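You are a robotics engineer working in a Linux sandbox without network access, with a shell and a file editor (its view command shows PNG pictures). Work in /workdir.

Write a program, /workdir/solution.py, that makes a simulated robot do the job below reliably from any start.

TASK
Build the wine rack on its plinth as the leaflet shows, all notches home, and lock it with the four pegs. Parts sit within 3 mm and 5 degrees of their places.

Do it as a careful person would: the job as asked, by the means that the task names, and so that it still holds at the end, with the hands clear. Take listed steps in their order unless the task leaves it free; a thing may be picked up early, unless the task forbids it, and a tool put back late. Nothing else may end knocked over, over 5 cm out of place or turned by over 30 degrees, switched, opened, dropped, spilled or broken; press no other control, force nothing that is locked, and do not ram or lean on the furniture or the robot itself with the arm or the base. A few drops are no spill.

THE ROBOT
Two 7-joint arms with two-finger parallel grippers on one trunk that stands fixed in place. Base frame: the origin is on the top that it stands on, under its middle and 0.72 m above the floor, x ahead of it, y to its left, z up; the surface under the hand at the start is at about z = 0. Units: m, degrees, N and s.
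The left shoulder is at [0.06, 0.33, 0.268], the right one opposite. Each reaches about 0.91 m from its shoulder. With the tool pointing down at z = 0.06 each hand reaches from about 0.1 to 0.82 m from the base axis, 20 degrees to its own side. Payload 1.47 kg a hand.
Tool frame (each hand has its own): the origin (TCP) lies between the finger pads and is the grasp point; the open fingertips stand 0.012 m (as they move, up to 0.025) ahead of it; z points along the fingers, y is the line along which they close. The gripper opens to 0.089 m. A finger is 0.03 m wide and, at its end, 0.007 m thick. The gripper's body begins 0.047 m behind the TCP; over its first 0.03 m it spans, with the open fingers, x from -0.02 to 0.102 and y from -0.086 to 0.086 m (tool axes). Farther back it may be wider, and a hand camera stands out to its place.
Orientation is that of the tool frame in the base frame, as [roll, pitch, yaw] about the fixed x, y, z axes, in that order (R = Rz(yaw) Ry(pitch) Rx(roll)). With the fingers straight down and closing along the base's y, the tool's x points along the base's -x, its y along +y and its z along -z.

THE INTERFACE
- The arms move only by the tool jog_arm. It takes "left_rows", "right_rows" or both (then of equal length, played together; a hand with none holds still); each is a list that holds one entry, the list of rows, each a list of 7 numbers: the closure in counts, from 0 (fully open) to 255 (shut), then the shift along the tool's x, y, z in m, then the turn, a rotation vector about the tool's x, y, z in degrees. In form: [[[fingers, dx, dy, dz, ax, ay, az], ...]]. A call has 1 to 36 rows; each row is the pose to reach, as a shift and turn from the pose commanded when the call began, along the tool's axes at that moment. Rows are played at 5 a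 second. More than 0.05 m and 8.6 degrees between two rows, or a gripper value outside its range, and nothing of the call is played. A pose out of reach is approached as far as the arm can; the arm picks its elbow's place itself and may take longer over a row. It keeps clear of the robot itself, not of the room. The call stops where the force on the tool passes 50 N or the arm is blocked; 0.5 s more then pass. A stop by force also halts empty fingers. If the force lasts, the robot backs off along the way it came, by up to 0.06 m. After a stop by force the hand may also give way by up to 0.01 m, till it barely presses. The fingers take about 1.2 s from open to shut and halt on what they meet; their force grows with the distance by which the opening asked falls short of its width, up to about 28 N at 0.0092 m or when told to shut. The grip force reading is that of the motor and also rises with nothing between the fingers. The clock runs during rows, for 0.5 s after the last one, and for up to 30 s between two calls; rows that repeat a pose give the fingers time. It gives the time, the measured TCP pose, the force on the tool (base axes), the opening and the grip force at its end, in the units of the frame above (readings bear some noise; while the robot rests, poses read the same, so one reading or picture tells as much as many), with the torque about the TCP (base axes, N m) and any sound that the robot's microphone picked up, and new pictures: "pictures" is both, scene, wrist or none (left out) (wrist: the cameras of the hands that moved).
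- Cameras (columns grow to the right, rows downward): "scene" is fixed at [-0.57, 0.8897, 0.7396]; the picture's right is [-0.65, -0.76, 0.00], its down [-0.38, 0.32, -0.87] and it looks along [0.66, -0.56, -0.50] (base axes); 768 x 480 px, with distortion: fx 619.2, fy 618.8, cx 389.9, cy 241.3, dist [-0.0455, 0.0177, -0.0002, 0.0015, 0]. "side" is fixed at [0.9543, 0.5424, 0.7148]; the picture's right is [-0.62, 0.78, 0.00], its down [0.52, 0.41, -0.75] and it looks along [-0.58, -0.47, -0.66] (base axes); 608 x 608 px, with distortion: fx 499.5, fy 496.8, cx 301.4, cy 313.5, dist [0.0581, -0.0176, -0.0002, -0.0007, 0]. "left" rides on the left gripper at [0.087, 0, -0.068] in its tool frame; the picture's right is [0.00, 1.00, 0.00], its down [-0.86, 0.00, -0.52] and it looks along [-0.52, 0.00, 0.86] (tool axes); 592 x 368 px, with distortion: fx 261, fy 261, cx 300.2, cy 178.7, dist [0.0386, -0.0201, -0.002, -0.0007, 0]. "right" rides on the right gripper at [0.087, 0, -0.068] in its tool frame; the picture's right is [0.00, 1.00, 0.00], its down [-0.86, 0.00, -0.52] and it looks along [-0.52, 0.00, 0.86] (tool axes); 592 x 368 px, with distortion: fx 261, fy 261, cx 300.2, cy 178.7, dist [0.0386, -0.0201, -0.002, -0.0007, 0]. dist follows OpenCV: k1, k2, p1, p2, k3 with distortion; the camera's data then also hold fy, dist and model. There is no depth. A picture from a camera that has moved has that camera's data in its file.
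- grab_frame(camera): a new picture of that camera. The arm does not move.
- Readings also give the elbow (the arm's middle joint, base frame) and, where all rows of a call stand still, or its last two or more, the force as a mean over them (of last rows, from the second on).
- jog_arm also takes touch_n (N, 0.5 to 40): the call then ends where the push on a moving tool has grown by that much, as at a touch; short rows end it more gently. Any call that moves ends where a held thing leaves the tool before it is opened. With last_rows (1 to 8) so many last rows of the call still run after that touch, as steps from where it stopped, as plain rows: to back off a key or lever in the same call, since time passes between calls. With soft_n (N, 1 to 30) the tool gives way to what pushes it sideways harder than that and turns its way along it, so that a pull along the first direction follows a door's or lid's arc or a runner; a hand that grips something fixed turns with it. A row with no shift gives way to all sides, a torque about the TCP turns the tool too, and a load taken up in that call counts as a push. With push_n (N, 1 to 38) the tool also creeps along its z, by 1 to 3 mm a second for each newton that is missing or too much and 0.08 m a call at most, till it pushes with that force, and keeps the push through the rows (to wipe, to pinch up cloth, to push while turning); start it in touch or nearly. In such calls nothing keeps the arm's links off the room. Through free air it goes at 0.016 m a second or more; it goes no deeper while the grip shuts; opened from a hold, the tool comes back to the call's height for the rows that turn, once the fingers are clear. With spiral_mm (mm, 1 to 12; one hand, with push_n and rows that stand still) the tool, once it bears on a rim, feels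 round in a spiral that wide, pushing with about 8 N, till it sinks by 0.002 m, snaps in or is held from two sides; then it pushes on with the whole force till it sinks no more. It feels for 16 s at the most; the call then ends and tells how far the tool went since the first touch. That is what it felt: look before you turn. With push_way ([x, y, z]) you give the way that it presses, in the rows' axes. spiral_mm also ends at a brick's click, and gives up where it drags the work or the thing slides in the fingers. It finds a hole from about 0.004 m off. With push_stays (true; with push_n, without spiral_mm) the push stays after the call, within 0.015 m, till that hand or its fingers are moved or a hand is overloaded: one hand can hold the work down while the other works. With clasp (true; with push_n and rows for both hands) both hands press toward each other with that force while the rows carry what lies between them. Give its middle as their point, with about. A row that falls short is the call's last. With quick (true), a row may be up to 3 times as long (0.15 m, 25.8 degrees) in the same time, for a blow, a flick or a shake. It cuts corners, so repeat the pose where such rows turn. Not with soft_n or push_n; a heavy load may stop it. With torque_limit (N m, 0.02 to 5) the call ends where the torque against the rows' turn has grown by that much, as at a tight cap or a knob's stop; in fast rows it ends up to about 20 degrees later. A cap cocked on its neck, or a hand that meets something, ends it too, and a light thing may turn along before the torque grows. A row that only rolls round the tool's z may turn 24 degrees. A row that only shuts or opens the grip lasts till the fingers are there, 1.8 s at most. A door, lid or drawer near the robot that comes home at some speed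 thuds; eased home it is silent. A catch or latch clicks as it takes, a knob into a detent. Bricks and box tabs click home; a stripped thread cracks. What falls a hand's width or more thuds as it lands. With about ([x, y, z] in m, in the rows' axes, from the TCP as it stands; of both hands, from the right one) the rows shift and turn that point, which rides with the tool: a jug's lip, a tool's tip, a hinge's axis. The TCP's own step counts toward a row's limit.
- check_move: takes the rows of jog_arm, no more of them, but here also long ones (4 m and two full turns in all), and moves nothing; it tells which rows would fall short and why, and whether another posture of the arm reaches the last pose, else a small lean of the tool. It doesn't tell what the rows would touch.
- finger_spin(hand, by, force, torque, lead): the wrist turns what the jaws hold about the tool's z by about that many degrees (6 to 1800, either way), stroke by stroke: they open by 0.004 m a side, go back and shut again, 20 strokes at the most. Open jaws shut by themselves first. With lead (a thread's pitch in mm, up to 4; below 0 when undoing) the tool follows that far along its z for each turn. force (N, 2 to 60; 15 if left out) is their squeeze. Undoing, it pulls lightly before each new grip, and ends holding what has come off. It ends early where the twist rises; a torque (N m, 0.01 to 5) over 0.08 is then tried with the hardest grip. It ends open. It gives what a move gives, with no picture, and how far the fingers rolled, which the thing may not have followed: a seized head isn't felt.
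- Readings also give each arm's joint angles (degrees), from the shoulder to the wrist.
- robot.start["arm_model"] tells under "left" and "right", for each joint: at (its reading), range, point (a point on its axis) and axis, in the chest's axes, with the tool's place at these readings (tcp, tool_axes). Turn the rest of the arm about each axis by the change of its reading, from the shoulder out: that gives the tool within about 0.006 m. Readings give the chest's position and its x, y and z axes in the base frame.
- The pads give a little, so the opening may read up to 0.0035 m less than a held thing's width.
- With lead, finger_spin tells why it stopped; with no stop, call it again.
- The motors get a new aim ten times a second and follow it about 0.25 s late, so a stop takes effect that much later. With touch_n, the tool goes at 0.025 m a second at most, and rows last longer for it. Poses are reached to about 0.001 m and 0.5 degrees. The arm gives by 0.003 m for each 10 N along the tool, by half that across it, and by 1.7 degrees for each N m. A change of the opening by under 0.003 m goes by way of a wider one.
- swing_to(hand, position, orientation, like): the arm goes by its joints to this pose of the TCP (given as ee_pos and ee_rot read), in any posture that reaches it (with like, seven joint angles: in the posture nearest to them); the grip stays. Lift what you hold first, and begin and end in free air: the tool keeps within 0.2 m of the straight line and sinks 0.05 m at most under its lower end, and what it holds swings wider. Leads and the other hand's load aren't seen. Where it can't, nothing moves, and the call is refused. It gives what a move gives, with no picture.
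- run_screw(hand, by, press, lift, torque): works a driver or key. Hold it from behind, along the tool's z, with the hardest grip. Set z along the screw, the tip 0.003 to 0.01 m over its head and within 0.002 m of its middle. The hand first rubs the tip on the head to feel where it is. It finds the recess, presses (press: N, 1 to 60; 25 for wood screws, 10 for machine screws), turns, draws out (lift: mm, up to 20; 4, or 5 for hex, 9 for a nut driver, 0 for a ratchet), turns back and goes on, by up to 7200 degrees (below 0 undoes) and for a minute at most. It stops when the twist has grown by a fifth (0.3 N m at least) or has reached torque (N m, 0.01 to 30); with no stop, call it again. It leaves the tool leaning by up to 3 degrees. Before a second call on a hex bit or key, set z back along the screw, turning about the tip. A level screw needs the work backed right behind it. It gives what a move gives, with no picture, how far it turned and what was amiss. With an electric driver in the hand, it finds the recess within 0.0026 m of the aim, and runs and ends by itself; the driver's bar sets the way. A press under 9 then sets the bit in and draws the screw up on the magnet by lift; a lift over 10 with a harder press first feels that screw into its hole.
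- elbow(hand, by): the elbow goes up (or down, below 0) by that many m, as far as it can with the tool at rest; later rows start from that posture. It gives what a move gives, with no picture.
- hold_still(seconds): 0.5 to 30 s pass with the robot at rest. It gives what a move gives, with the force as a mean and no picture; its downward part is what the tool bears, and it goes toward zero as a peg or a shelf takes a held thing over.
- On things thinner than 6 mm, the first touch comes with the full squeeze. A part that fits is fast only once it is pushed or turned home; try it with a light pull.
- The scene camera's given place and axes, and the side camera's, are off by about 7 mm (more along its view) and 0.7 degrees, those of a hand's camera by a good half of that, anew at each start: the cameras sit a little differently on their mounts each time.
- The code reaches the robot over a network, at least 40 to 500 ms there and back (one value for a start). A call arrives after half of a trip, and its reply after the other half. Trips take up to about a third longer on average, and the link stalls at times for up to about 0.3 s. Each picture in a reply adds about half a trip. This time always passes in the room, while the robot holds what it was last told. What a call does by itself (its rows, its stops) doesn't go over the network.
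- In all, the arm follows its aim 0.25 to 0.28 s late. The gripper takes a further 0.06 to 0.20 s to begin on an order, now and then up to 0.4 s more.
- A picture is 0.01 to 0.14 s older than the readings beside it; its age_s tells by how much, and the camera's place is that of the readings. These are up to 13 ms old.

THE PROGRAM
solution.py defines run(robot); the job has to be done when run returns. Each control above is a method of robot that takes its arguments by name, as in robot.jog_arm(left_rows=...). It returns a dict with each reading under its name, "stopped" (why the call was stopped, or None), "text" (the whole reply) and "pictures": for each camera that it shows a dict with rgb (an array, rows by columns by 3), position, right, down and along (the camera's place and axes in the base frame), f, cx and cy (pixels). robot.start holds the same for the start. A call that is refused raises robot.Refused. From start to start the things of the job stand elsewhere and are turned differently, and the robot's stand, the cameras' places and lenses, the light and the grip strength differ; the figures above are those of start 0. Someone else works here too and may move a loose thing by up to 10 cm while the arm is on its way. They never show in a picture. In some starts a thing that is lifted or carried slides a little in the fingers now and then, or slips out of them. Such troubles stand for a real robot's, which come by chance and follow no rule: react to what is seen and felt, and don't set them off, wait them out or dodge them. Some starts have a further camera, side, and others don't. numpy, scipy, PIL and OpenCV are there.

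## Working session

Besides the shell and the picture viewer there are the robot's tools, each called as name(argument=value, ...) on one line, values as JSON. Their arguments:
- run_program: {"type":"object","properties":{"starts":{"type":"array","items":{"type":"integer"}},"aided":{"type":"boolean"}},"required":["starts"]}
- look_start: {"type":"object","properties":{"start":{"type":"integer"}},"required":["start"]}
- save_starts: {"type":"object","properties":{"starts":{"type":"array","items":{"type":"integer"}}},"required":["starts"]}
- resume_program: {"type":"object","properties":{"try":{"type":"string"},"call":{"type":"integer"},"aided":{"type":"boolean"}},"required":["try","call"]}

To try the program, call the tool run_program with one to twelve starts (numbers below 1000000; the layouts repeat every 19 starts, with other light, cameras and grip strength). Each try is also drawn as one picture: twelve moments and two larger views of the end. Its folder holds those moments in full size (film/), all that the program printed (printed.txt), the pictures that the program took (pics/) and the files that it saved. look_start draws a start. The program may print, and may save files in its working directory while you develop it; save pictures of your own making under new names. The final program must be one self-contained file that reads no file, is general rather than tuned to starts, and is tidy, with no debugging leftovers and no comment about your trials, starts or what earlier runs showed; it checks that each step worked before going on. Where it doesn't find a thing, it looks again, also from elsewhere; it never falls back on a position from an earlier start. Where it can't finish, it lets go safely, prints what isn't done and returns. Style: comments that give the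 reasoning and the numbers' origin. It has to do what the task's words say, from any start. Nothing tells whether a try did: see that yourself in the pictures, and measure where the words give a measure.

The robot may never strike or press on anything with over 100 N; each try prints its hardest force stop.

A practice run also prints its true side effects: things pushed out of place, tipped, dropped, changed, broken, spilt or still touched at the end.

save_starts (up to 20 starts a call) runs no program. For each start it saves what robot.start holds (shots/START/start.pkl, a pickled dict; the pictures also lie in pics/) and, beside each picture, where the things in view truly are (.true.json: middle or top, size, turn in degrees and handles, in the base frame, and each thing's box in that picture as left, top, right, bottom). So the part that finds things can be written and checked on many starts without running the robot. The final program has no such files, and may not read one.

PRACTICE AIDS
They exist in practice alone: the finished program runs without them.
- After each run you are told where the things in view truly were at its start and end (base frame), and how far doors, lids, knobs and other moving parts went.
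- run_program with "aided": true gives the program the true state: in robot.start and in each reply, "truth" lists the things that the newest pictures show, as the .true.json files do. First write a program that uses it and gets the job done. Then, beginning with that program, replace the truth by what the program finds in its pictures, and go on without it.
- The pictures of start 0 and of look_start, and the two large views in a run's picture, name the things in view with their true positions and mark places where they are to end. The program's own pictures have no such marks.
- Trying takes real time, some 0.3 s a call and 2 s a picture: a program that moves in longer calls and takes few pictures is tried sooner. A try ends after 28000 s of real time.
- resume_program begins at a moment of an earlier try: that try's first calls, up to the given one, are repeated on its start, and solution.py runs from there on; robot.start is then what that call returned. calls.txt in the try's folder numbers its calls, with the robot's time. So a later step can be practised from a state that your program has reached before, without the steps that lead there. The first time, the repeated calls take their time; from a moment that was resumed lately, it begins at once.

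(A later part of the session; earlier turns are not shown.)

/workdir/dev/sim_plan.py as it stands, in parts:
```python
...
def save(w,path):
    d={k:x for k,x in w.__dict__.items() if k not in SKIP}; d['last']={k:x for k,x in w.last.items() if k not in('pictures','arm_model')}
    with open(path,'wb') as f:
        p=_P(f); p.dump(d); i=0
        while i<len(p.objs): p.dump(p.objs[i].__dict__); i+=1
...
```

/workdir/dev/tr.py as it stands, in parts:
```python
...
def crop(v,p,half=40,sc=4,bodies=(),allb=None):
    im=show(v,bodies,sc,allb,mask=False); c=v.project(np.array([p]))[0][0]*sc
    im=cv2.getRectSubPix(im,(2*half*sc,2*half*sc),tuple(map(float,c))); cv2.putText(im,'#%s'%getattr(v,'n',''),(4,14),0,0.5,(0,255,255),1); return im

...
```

```bash
cd /workdir && python3 - <<'E'
from PIL import Image, ImageDraw
import glob
ims=[]
for s in range(107,119):
    f=sorted(glob.glob(f'runs/044_start{s}/film/*.png'))[-1]
    im=Image.open(f).convert('RGB'); print(s,f,im.size, Image.open(f'runs/044_start{s}/film.png').size)
    d=ImageDraw.Draw(im); d.text((5,5),str(s),fill=(255,0,0)); ims.append(im)
w,h=ims[0].size
sh=Image.new('RGB',(w*3,h*4))
for i,im in enumerate(ims): sh.paste(im,((i%3)*w,(i//3)*h))
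sh.save('v/ends_044.png')
E
for s in $(seq 107 118); do echo "== $s"; cat runs/044_start$s/printed.txt; ls runs/044_start$s/pics | grep png | tail -6 | tr '\n' ' '; echo; done
```

```text
107 runs/044_start107/film/11_1024s.png (640, 400) (1280, 1000)
108 runs/044_start108/film/11_1295s.png (640, 400) (1280, 1000)
109 runs/044_start109/film/11_968s.png (640, 400) (1280, 1000)
110 runs/044_start110/film/11_1246s.png (640, 400) (1280, 1000)
111 runs/044_start111/film/11_1080s.png (640, 400) (1280, 1000)
112 runs/044_start112/film/11_1065s.png (640, 400) (1280, 1000)
113 runs/044_start113/film/11_1512s.png (640, 400) (1280, 1000)
114 runs/044_start114/film/11_975s.png (640, 400) (1280, 1000)
115 runs/044_start115/film/11_1031s.png (640, 400) (1280, 1000)
116 runs/044_start116/film/11_1086s.png (640, 400) (1280, 1000)
117 runs/044_start117/film/11_1194s.png (640, 400) (1280, 1000)
118 runs/044_start118/film/11_1232s.png (640, 400) (1280, 1000)
== 107
The rack is built and pegged.
641_left.png 643_left.png 654_right.png 655_left.png 667_left.png 668_right.png 
== 108
Setback: the top bar at (0.335, -0.158, 0.169) slipped out of the left hand
The rack is built and pegged.
698_left.png 699_right.png 717_right.png 719_right.png 736_left.png 737_right.png 
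== 109
The rack is built and pegged.
596_right.png 607_right.png 617_left.png 619_left.png 628_right.png 629_left.png 
== 110
Setback: no free way for the right arm
Setback: no free way for the right arm
The rack is built and pegged.
652_right.png 654_right.png 672_left.png 673_right.png 685_left.png 686_right.png 
== 111
The rack is built and pegged.
650_left.png 651_right.png 667_right.png 669_right.png 682_left.png 683_right.png 
== 112
The rack is built and pegged.
684_left.png 696_left.png 703_right.png 705_right.png 717_left.png 718_right.png 
== 113
Setback: the rail at (0.517, -0.471, 0.215) slipped out of the right hand
Setback: the top bar at (0.298, -0.192, 0.277) is not home
The rack is built and pegged.
736_left.png 750_left.png 759_right.png 761_right.png 774_left.png 775_right.png 
== 114
The rack is built and pegged.
600_left.png 601_right.png 615_left.png 617_left.png 628_right.png 629_left.png 
== 115
The rack is built and pegged.
606_right.png 607_left.png 622_left.png 624_left.png 635_right.png 636_left.png 
== 116
Setback: the fingers did not get to the runner at (0.153, -0.331, 0.014): out of reach
The rack is built and pegged.
647_right.png 648_left.png 668_left.png 670_left.png 685_right.png 686_left.png 
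== 117
The rack is built and pegged.
619_left.png 620_right.png 637_left.png 639_left.png 651_right.png 652_left.png 
== 118
Setback: the rail at (0.204, 0.284, 0.029) is caught on something
The rack is built and pegged.
673_right.png 674_left.png 689_right.png 691_right.png 704_left.png 705_right.png 
```

View /workdir/v/ends_044.png

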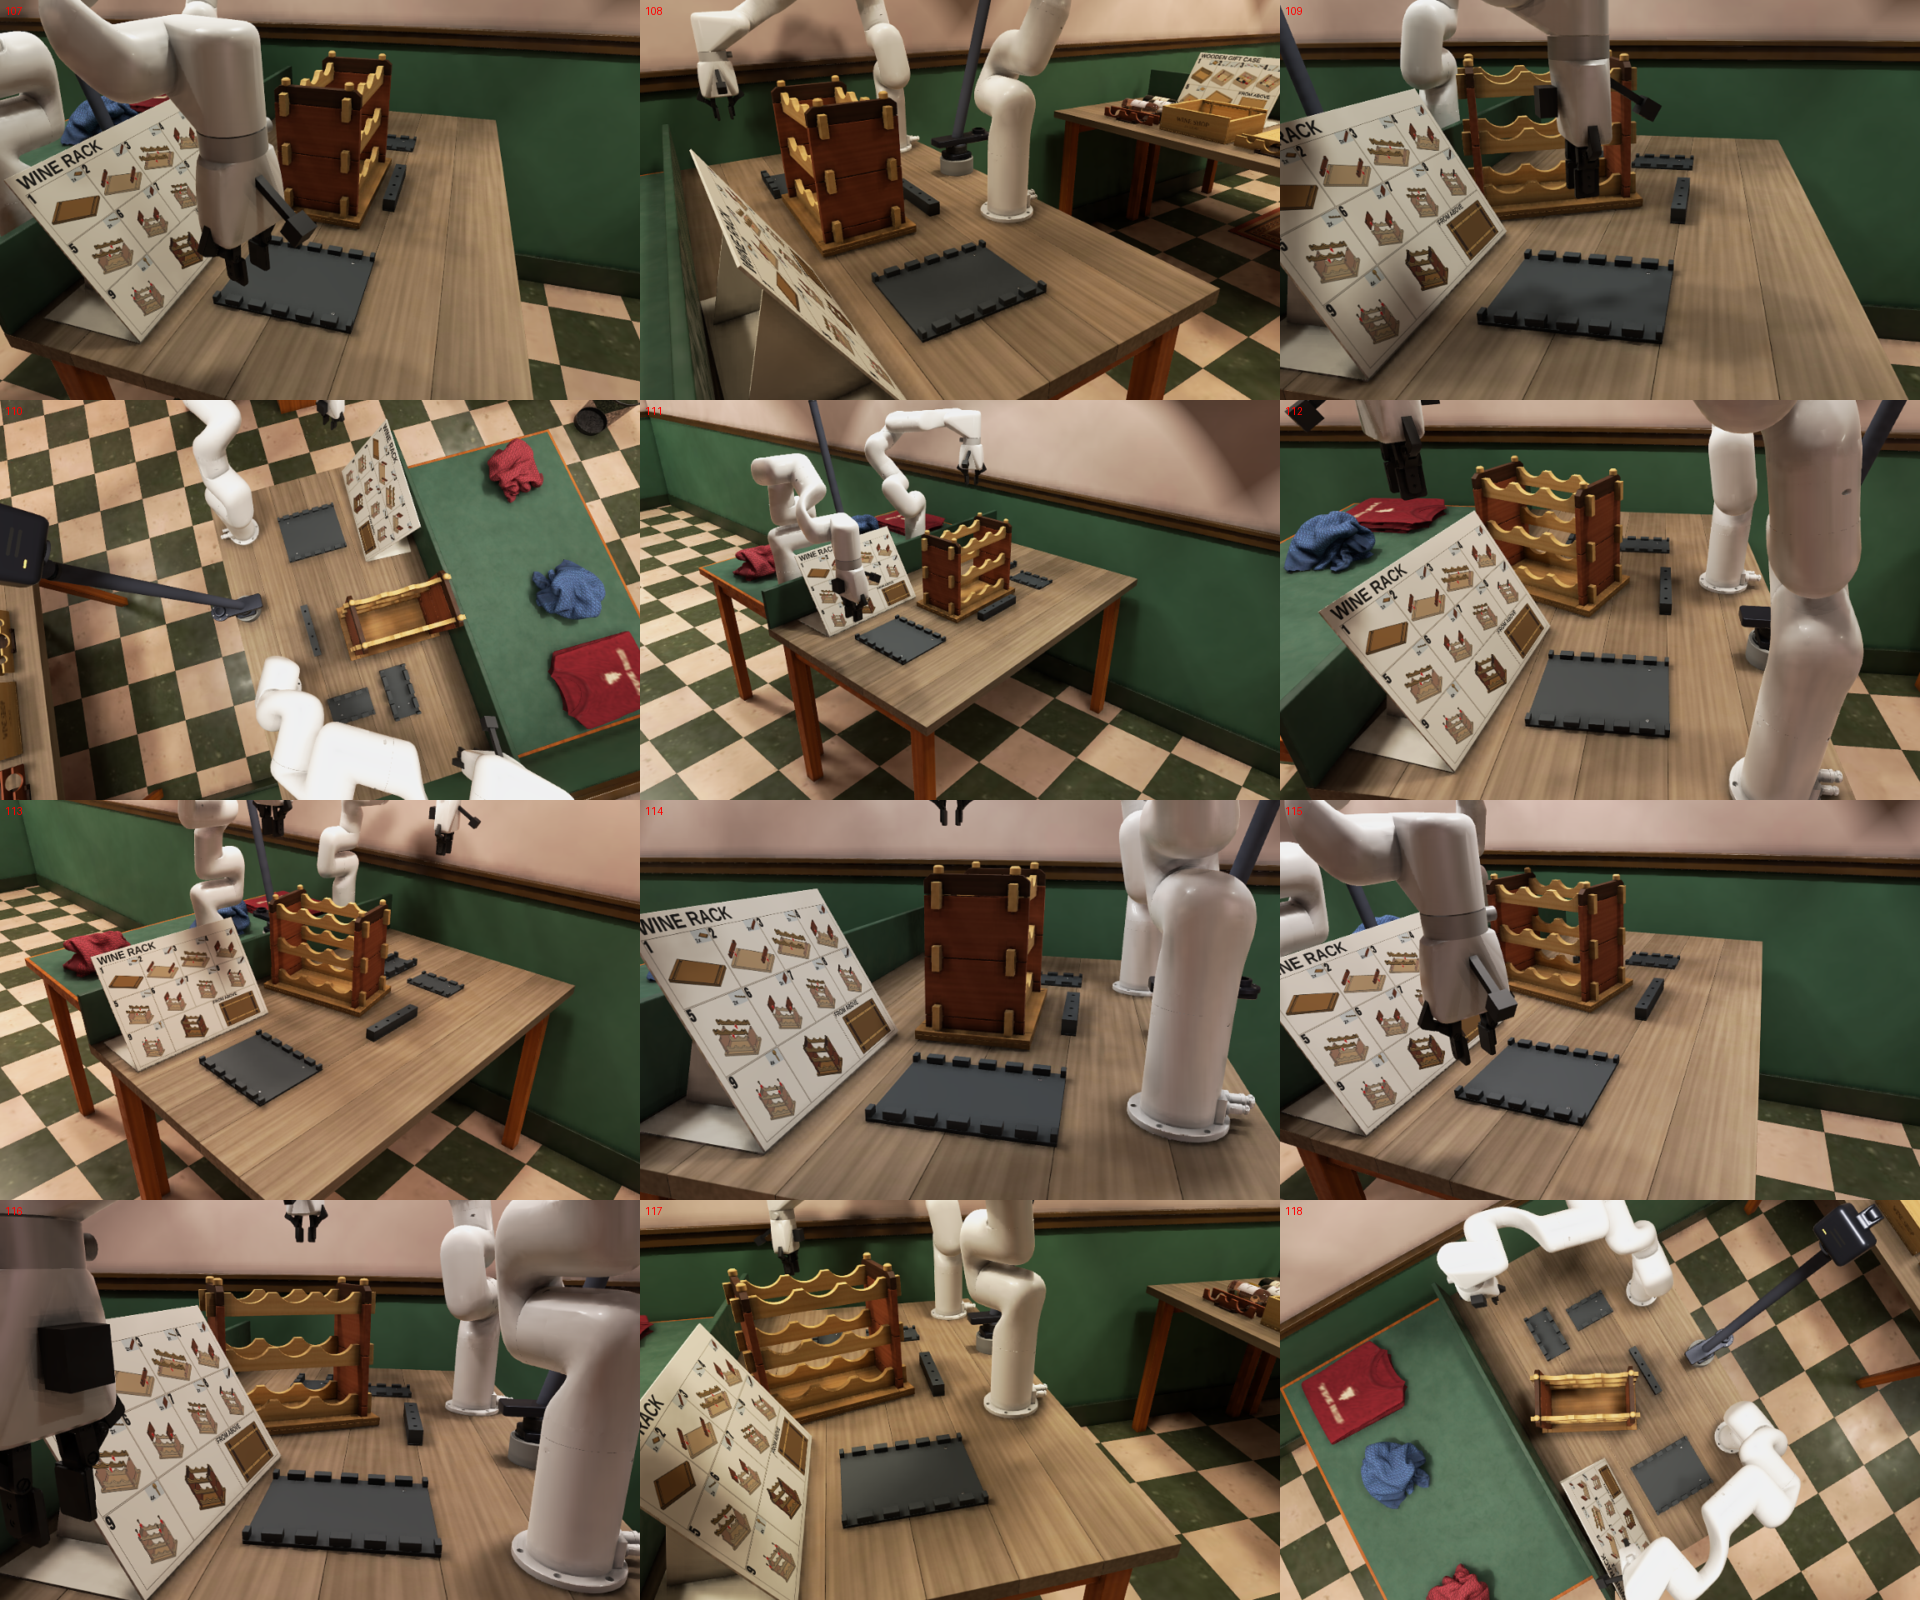

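```bash
cd /workdir && md5sum solution.py && python3 - <<'E'
from PIL import Image, ImageDraw
import glob
for name,rng in (('a',range(107,113)),('b',range(113,119))):
    ims=[]
    for s in rng:
        fs=sorted(glob.glob(f'runs/044_start{s}/pics/*.png'))[-2:]
        for f in fs:
            im=Image.open(f).convert('RGB')
            d=ImageDraw.Draw(im); d.text((5,5),f'{s} {f.split("/")[-1]}',fill=(255,0,0)); ims.append(im)
    w,h=ims[0].size
    sh=Image.new('RGB',(w*4,h*3))
    for i,im in enumerate(ims): sh.paste(im,((i%4)*w,(i//4)*h))
    sh.save(f'v/pegs_044_{name}.png')
E
tail -12 runs/044_start107/calls.txt | cut -c1-200
```

```text
c313bd62cf5b6b529bed854a3495c64f  solution.py
609 1005.3 s jog_arm
610 1008.9 s jog_arm
611 1010.8 s jog_arm
612 1012.1 s jog_arm
613 1013.5 s jog_arm
614 1013.6 s grab_frame
615 1013.9 s grab_frame
616 1016.3 s swing_to
617 1018.1 s swing_to
618 1020.0 s swing_to
619 1021.5 s swing_to
620 1023.6 s swing_to
```

View /workdir/v/pegs_044_a.png

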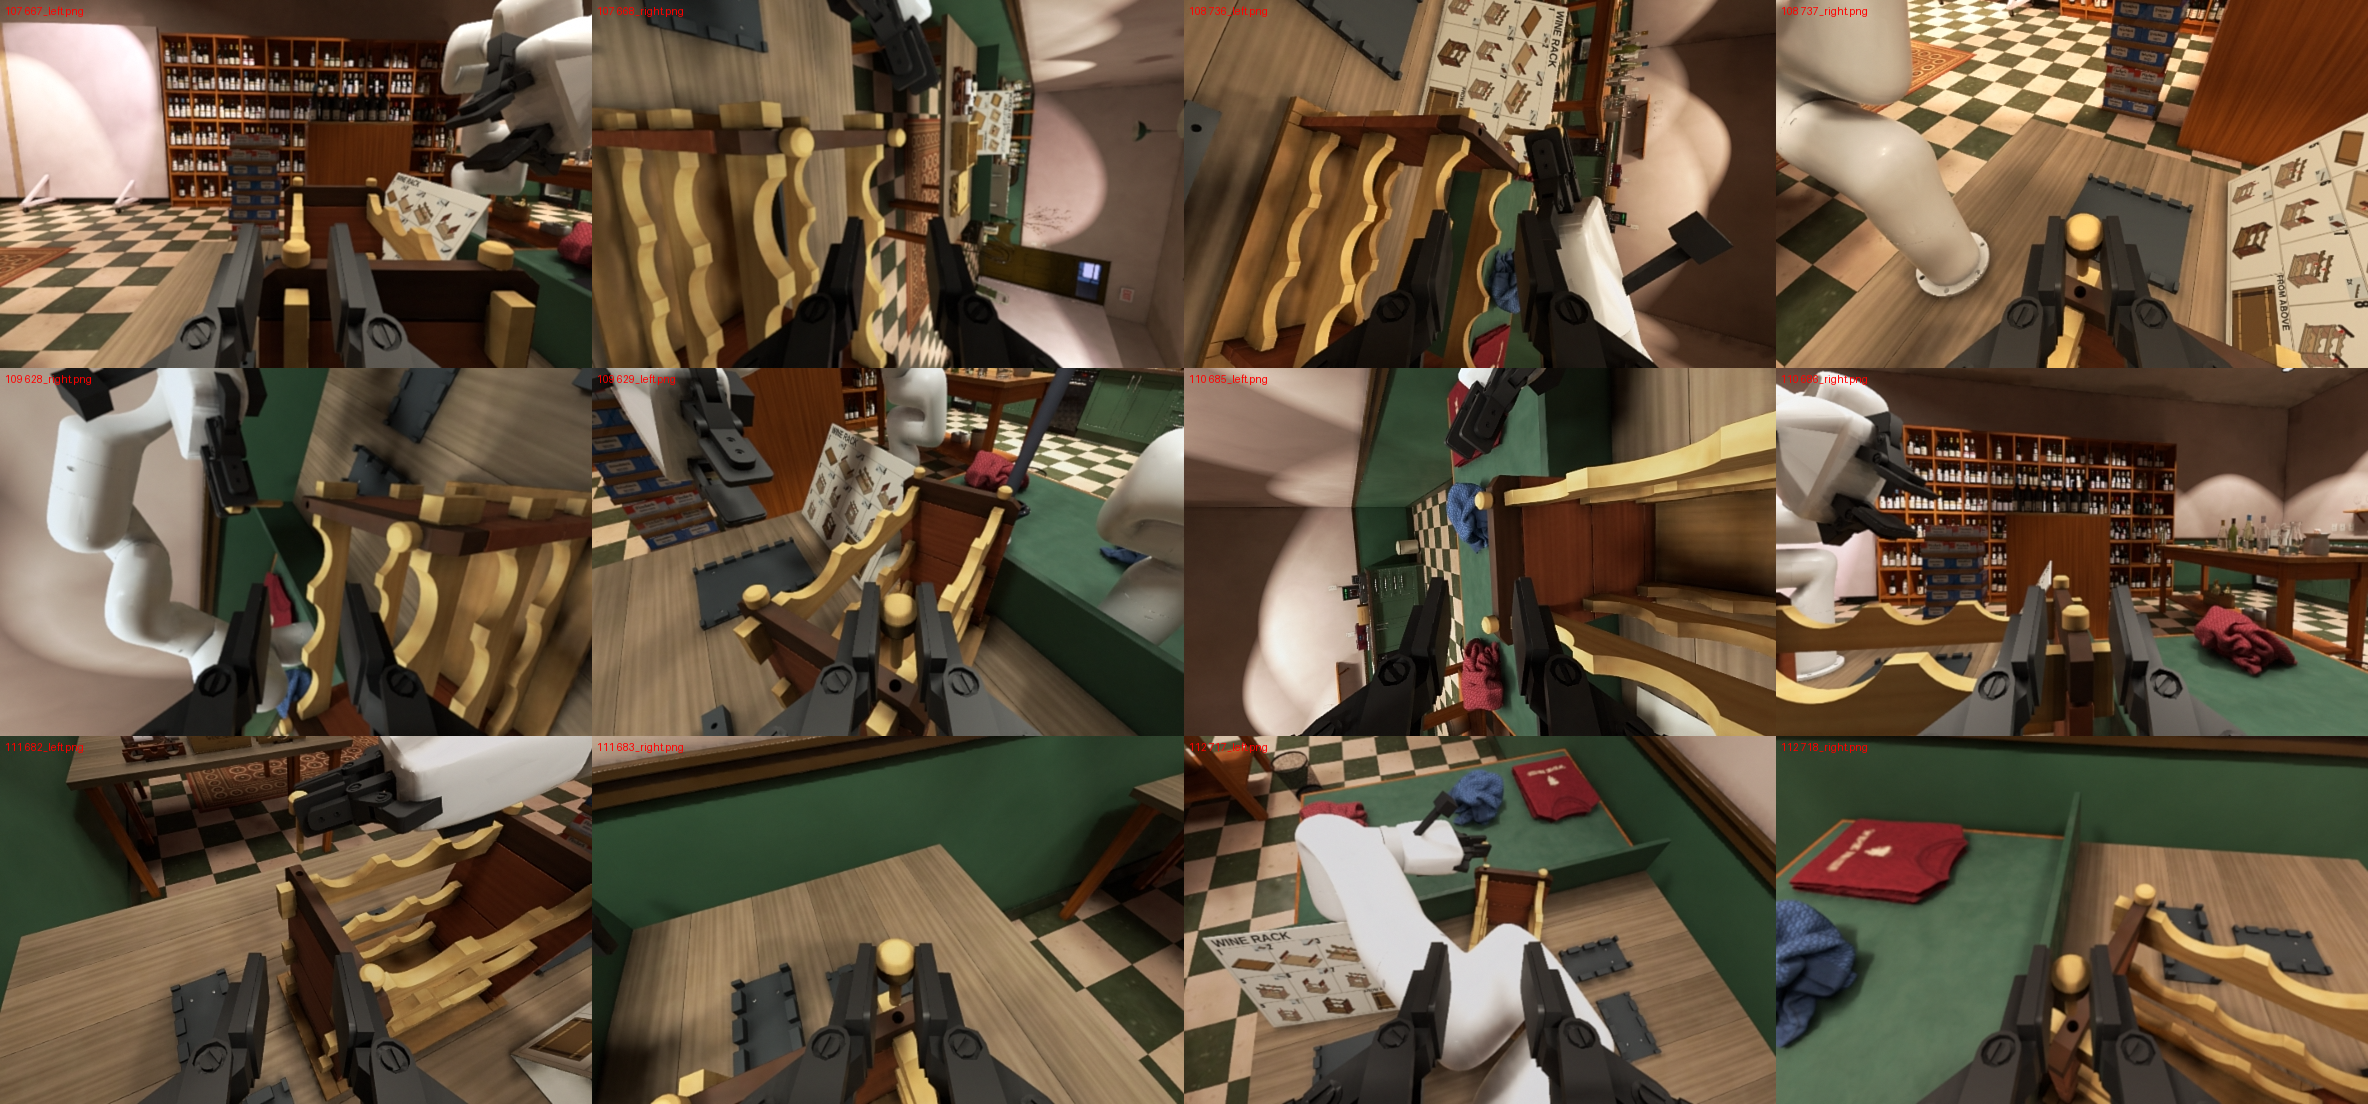

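View /workdir/v/pegs_044_b.png

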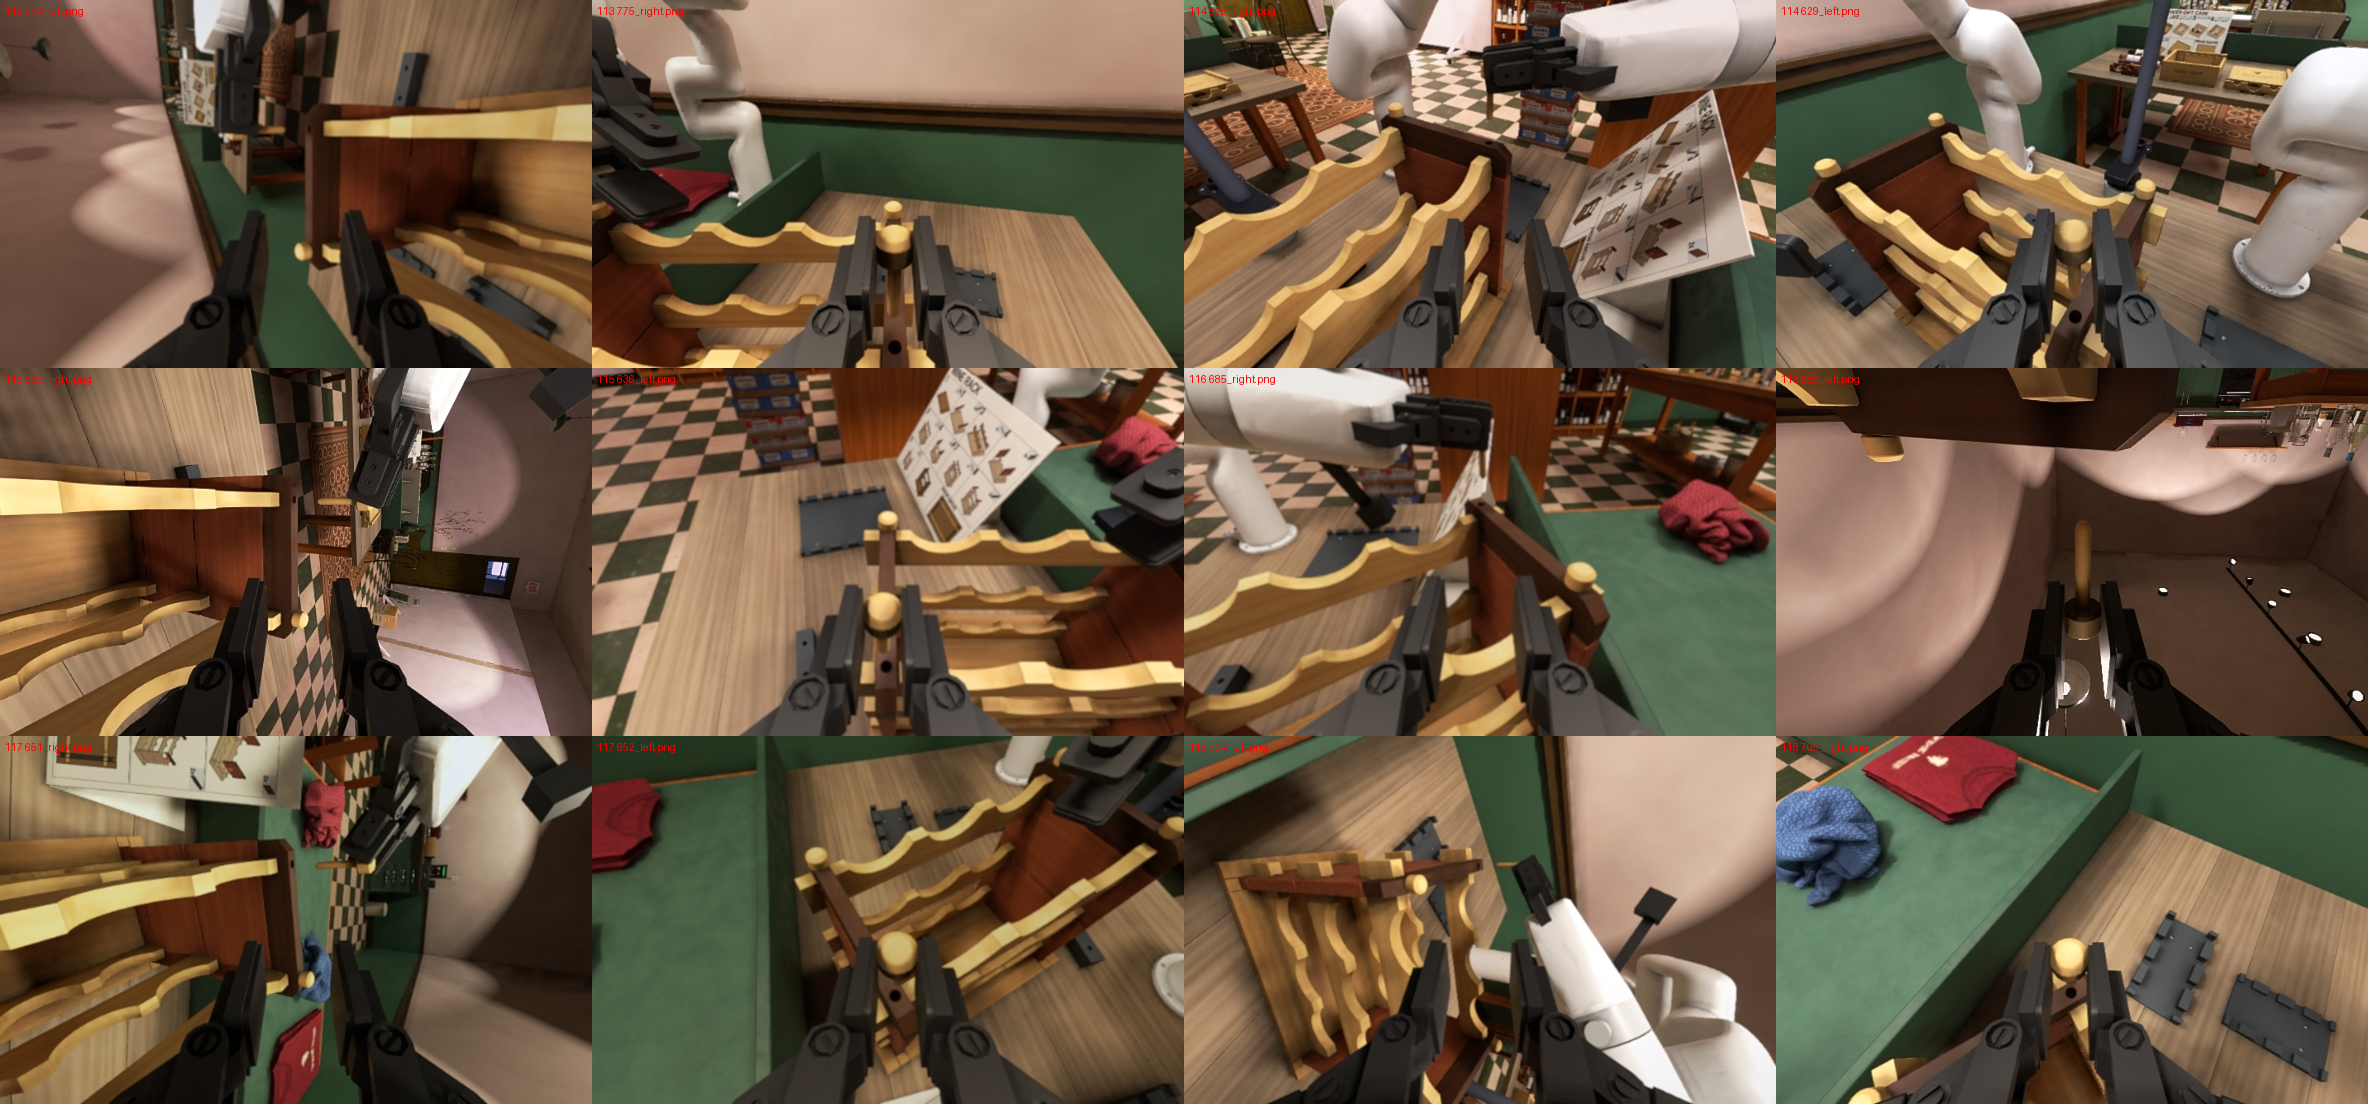

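```bash
cd /workdir && grep -n -i "peg" solution.py | sed -n 1,140p | cut -c1-170
```

```text
1:"""Builds the wine rack on its plinth as the leaflet shows, and locks it with the four pegs.
209:PEG_SHAFT, PEG_HEAD, PEG_RADIUS = 0.040, 0.014, 0.009
281:class Peg(Shape):
284:    OUTLINE = np.array([(0, -0.0395), (0.0024, -0.0395), (0.0036, -0.030), (0.0036, 0), (PEG_RADIUS, 0),
285:                        (PEG_RADIUS, 0.0115), (0.0065, PEG_HEAD), (0, PEG_HEAD)])  # radius and height
289:                                                     (0.0063, 0.0063, 0.0115), (0.0046, 0.0046, PEG_HEAD))]
290:        super().__init__("peg", "yellow", [], [(-0.0025, 0.0025, -0.0025, 0.0025, -PEG_SHAFT, 0)] + head)
387:PEG, PLINTH, LEAFLET, BENCH = Peg(), plinth_shape(), leaflet_shape(), bench_shape()
388:BLOCK = Shape("peg block", "grey", box_marks((-0.1, 0.1, -0.014, 0.014, 0, 0.032), 0.012),
393:PARTS = (RUNNER, RAIL, PANEL, BAR, PEG)
406:    # A peg is let go 16 mm short of home, when it is through the bar and the pads are still clear of that.
407:    places += [(len(LAYERS), PEG, slot @ shift(s * SIDE_SPAN, 0, BAR.high[2]), PEG_SHAFT, 0.016)
1374:def peg_candidates(views, bench, known):
1375:    """The likeliest poses of pegs, best first, with their scores.
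1422:ROLLED = play(5, 5, 5, 15, 15, 1)  # a peg
1425:KIT = {LEAFLET: 1, PLINTH: 1, PANEL: 4, RAIL: 6, RUNNER: 2, BAR: 2, BLOCK: 1, **dict.fromkeys(HOLDERS, 1), PEG: 4}
1429:    return ROLLED if shape is PEG else PROPPED if shape in LAYERS else FLAT
1606:        known = [b for b in self.lying_about() if shape is PEG or b.shape not in HOLDERS]
1607:        if shape is PEG:
1608:            found = peg_candidates(self.views, self.bench.pose, known)
1616:        least_score, least_share = (0.2, 0.35) if faint else (0.35, 0.58 if shape is PEG else 0.45)
1640:        core = apply(body.pose, body.shape.balls[:, :3] if body.shape in LAYERS + (PEG,) else body.shape.boxes.mean(2))
1641:        return any(b.distance(core).min() < (0 if b.shape is PEG else -0.002) for b in self.lying_about()
1789:        """Finds in the latest views what is lost, and what else has moved. Returns places where a peg may be."""
1794:                if self.fell_home(body) or body.shape is not PEG and self.find_again(body):
1797:            if any(body.shape is PEG for body in self.lost):
1798:                leads = self.adopt(PEG)
1811:        for shape in {body.shape for body in self.lost} - {PEG}:
1854:            self.lost = [body for body in self.lost if body.shape is not PEG]  # it is sought again when it is due
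1943:def peg_grips(peg):
1944:    """Grips across a peg's head.
1948:    on the head's two rims. That is firm enough to carry the peg to a better place."""
1949:    axis, head = peg.pose[:3, 2], apply(peg.pose, 0.006 * Z)
1950:    lying, heading, to_peg = axis[2] < 0.6, math.degrees(math.atan2(axis[1], axis[0])), inverse(peg.pose)
1966:                    grips.append(Grip(cost + 0.02 / depth - 3, to_peg @ tool, to_peg @ tool, gap, 2 * PEG_RADIUS))
1970:def odd_peg_grips(peg):
1971:    """Grips with any bit of the pads' ends, to fetch a peg that has rolled against something: on the head's rims,
1973:    axis, to_peg, grips = peg.pose[:3, 2], inverse(peg.pose), []
1976:    holds = ((0.006, 0, 2 * PEG_RADIUS, 0, 46), (-0.02, 0, 0.007, 0, 46), (-0.033, 0, 0.007, 0, 46),
1977:             (0.007, 0.0065, PEG_HEAD, 59, 90))
1979:        frame, tip = flat(*apply(peg.pose, along * Z) + over * Z, heading + yaw) @ DOWN, tip_ahead(width)
1986:                tool = to_peg @ tool @ shift(z=depth - tip)
1994:    """How far the middle of a peg's head lies beyond the edges of the pads, for the tool's pose in the peg's frame."""
2001:    grips = peg_grips(body) if body.shape is PEG else board_grips(body.shape, body.pose[2, 3] > 0.0045)
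2009:    return shape is not PEG and abs(in_hand[1, 0]) > 0.7
2014:    if shape is PEG:
2040:PEG_TURNS = np.array([turn(Z, angle) for angle in range(0, 360, 3)])
2045:    """How a thing rests on the table: a part stands, a peg lies on the rim of its head and on its tip."""
2046:    return shift(z=0.0089) @ turn(Y, 82.5) if shape is PEG else np.eye(4)
2096:        around = [body] + [b for b in self.all(BLOCK) if body.shape is PEG]  # a peg may stand in a hole of the block
2115:        width = 0.018 if lug or body.shape is PEG else THICK
2173:        if body.shape is PEG:  # it may roll in a circle 0.13 m wide, and no hand can get it from beside the partition
2247:    A peg may be turned about its axis at will, so that turn is taken with which it falls least from an upright hand."""
2248:    targets = where @ (PEG_TURNS if shape is PEG else PEG_TURNS[:1])
2274:        if not self.held[hand] or self.held[hand][0].shape is PEG:
2387:        if watched or body.shape is not PEG:  # a peg's own hand sees too little of it
2390:            if not self.measure(body, views, weights, 5) and body.shape is not PEG:  # the fingers may hide a peg
2406:            if place.shape is not PEG or np.linalg.norm(apply(planned, notch) - seat[:3, 3]) < 0.03:
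2443:        A peg's tip finds its hole from 1.5 mm off. Dragged over the bar it would stick and swing the peg between
2447:        for attempt, angle in enumerate((90, 270, 30, 210, 150, 330)[:6 if place.shape is PEG else 2]):
2450:            if place.shape is PEG and self.height(hand, seat) > over - 0.003:
2458:        """Up to four postures from which the other hand can watch a put: a part's two ends, or a peg's shaft."""
2460:        end = 0 if body.shape is PEG else body.shape.high[0] - 0.02
2486:        self.release(hand, put.gap, leave=body.shape is not PEG)
2488:        if body.shape is not PEG or not self.press(hand, body):
2493:    def press(self, hand, peg):
2494:        """Pushes a peg home with the lower edge of the shut fingers, 3 mm past the middle of its head.
2499:        over = apply(peg.pose, PEG_HEAD * Z) + 0.003 * tool[:3, 2] * (1, 1, 0)
2541:        self.peg_spots = []  # where a peg can still be taken when the rack stands
2548:        turns = range(0, 360, 30) if places[0].shape is PEG else (0, 180)
2554:        """Plans in the room as it will be when only the pegs are left."""
2557:        self.bodies += [Body(p.shape, self.plinth.pose @ p.slot, self.plinth) for p in PLACES if p.shape is not PEG]
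2567:        room = self.finished if shape is PEG else contextlib.nullcontext
2585:        ways = [(body, grips_for, True) for body in bodies if body in self.caught and body.shape is not PEG]
2587:        ways += [(body, odd_peg_grips, False) for body in bodies if body.shape is PEG]
2591:                fit_for = body.shape is not PEG or from_above(PEG, grip.after)
2601:                if in_hand is wait[1] if wait else body.shape is not PEG and self.plan_handover(hand, (body, in_hand)):
2606:        """The pegs that the finished rack would keep the hands from."""
2607:        pegs = []
2609:            for peg in self.loose(PEG):
2610:                if not any(apart(peg.pose, spot)[0] < 0.003 for spot in self.peg_spots):
2611:                    if any(self.plan_pick(*option) for option in self.picks([peg]) if firm(PEG, option[2].after)):
2612:                        self.peg_spots.append(peg.pose)
2614:                        pegs.append(peg)
2615:        return pegs
2629:        handover = not wait and body.shape is not PEG and self.plan_handover(hand, self.held[hand])
2655:        pick = pick or self.plan_relay(in_the_way) or places[0].shape is not PEG and self.plan_relay(self.walled_in())
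2709:            print("The rack is built and pegged.")
```

```bash
cd /workdir && python3 - <<'E'
from PIL import Image, ImageDraw
import glob
# rack-top centres in the 640x400 end frames, read off the contact sheet
c={107:(335,80),108:(195,92),109:(270,70),110:(405,215),111:(327,125),112:(270,80),113:(332,100),114:(345,78),115:(275,85),116:(285,90),117:(160,75),118:(310,198)}
ims=[]
for s,(x,y) in c.items():
    f=sorted(glob.glob(f'runs/044_start{s}/film/*.png'))[-1]
    im=Image.open(f).convert('RGB').crop((x-100,y-55,x+100,y+55)).resize((640,352),Image.LANCZOS)
    ImageDraw.Draw(im).text((5,5),str(s),fill=(255,0,0)); ims.append(im)
w,h=ims[0].size
sh=Image.new('RGB',(w*3,h*4))
for i,im in enumerate(ims): sh.paste(im,((i%3)*w,(i//3)*h))
sh.save('v/tops_044.png')
E
```

```text
(no output)
```

View /workdir/v/tops_044.png

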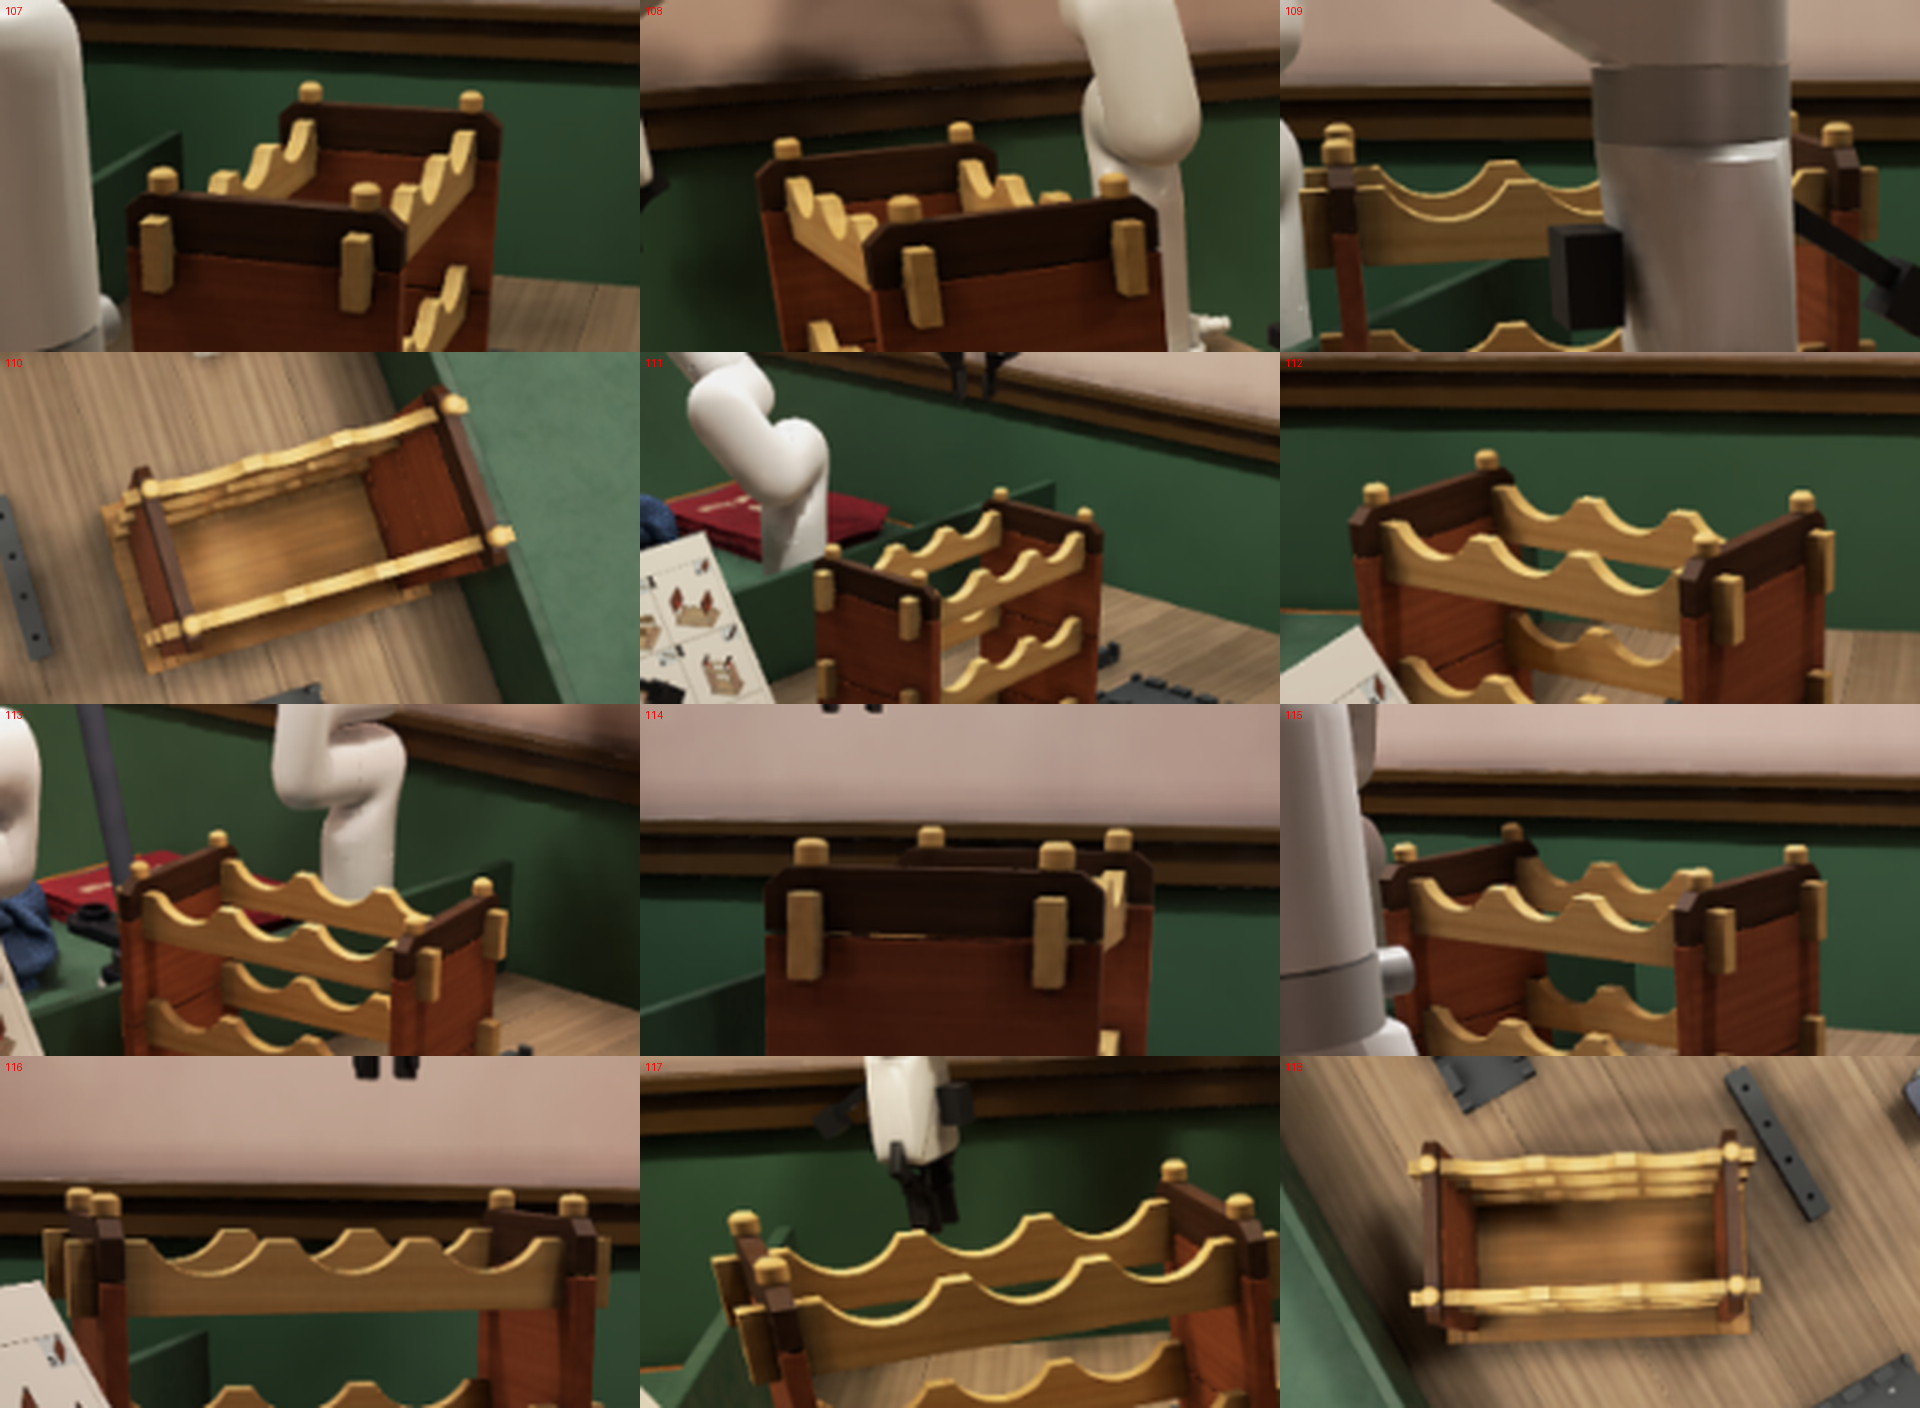

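```bash
cd /workdir && python3 - <<'E'
from PIL import Image
ims=[Image.open(f'runs/044_start{s}/film.png').convert('RGB').crop((0,600,1280,1000)).resize((1920,600),Image.LANCZOS) for s in (109,110,118)]
sh=Image.new('RGB',(1920,1800))
for i,im in enumerate(ims): sh.paste(im,(0,i*600))
sh.save('v/large_044.png')
E
sed -n 2478,2532p solution.py; sed -n 2660,2720p solution.py
```

```text
            for _ in range(3):
                seat = self.align(hand, place, slot, watched)
                if self.insert(hand, place, seat):
                    break
                self.slide(hand, (place.entry - place.release + HOVER - self.height(hand, seat)) * Z, pace=0.008)
            else:
                self.lose(self.plinth)  # so that the rack gets a good look
                raise Trouble("the %s does not go in" % body.shape.name)
        self.release(hand, put.gap, leave=body.shape is not PEG)
        self.build_in(body, place.number, shift(z=-place.release) @ slot)
        if body.shape is not PEG or not self.press(hand, body):
            views = [self.look(h) for h in HANDS if watched or h == hand]
            self.measure(self.plinth, views, SHIFTED)
            self.check(place.number, views)

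    def press(self, hand, peg):
        """Pushes a peg home with the lower edge of the shut fingers, 3 mm past the middle of its head.

        They aim 6 mm too deep, which gives 5 to 10 N. Returns whether the head stopped them at the right height."""
        tool = self.tool(hand)
        edge = np.array([-math.copysign(PAD, tool[2, 0]), 0, tip_ahead(0)])
        over = apply(peg.pose, PEG_HEAD * Z) + 0.003 * tool[:3, 2] * (1, 1, 0)
        at = pose(over - tool[:3, :3] @ edge, tool[:3, :3])
        clear = at[2, 3] - tool[2, 3] + 0.022  # over the head, should it have stayed where it was let go
        self.slide(hand, clear * Z, pace=0.01)
        self.line(hand, shift(z=0.022) @ at, gap=0, pace=0.002, rest=2)
        self.line(hand, shift(z=-0.006) @ at, pace=0.002, touch_n=10)
        if self.tool(hand)[2, 3] - at[2, 3] > HOME:  # a tight one gets up to 25 N
            self.line(hand, shift(z=-0.008) @ at, pace=0.002, touch_n=15)
        home = abs(self.tool(hand)[2, 3] - at[2, 3]) < HOME + 0.0005
        self.slide(hand, 0.02 * Z, pace=0.01)
        self.step(hand, shift(z=-0.05), gap=0.03, pace=0.015)
        return home

    def check(self, number, views):
        """Makes sure that a built part is home at both ends."""
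        body = self.built[number]
        planned = body.pose
        if not self.measure(body, views, IN_RACK, 12) or off_home(body, planned) > HOME:
            self.take_out(number)
            raise Trouble("the %s is not home" % body)
        body.pose = planned

    def set_down(self, hand, where, put):
        """Lowers what the hand holds to rest at `where`, by feel, and looks at how it came to rest."""
        body = self.held[hand][0]
        self.go(hand, put.postures[0], then=put.postures)
        at = put.target @ inverse(self.held[hand][1])
        self.creep(hand, at, Z, (0.02, -0.002), pace=0.004, touch_n=3)
        self.release(hand, put.gap)
        body.pose = where
        if self.measure(body, [self.look(hand)], resting(body), 12) is False:
            self.lose(body)
            raise Trouble("the %s is not where it was put" % body)

                    self.lose(body)
                self.lost += [Body(places[0].shape, self.plinth.pose)] * (not due)
            self.shunned = []
            raise Trouble("no way to bring a %s to its place" % places[0].shape.name)
        return self.take(pick)

    def build(self):
        """Goes on till all is built, or till one part has met with 10 setbacks or taken 30 steps.

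        A search in vain counts as four setbacks, since it has covered the whole bench three times."""
        most = steps = setbacks = 0
        while len(self.built) < len(PLACES):
            searching = bool(self.lost)
            try:
                self.advance()
            except Trouble as trouble:
                setbacks += 4 if searching else 1
                if setbacks >= 10:
                    raise
                print("Setback:", trouble)
            steps += 1
            if len(self.built) > most:
                most, steps, setbacks, self.shunned = len(self.built), 0, 0, []
            if steps >= 30:
                raise Trouble("no headway")

    def let_go(self, hand):
        """Puts down what a hand holds: on a free place if there is a way to one, else where it is, by feel."""
        wait = self.plan_wait(self.held[hand][0], [(hand, self.held[hand][1])], lambda where: True)
        if wait:
            with contextlib.suppress(Trouble):
                self.set_down(hand, *wait[2:])
        if self.held[hand]:
            self.slide(hand, -self.tool(hand)[2, 3] * Z, pace=0.012, touch_n=4)
            self.release(hand, self.gap(hand) + 0.01)

    def finish(self):
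        """Leaves both hands empty and well clear of the rack, and tells what isn't done."""
        self.shunned = []
        for hand in HANDS:
            with contextlib.suppress(Trouble):
                if self.held[hand]:
                    self.let_go(hand)
                if self.built:
                    self.retire(hand, np.c_[apply(self.plinth.pose, [(x, 0, 0.17) for x in (-0.08, 0.08)]), (0.2, 0.2)])
        missing = collections.Counter(place.shape.name for place in PLACES if place.number not in self.built)
        if missing:
            print("Not built in:", ", ".join("%d x %s" % (count, name) for name, count in missing.items()))
        else:
            print("The rack is built and pegged.")


def run(robot):
    builder = Builder(robot)
    try:
        builder.survey()
        builder.build()
    except Trouble as trouble:
        print("Stopped:", trouble)
    finally:
        builder.finish()
```

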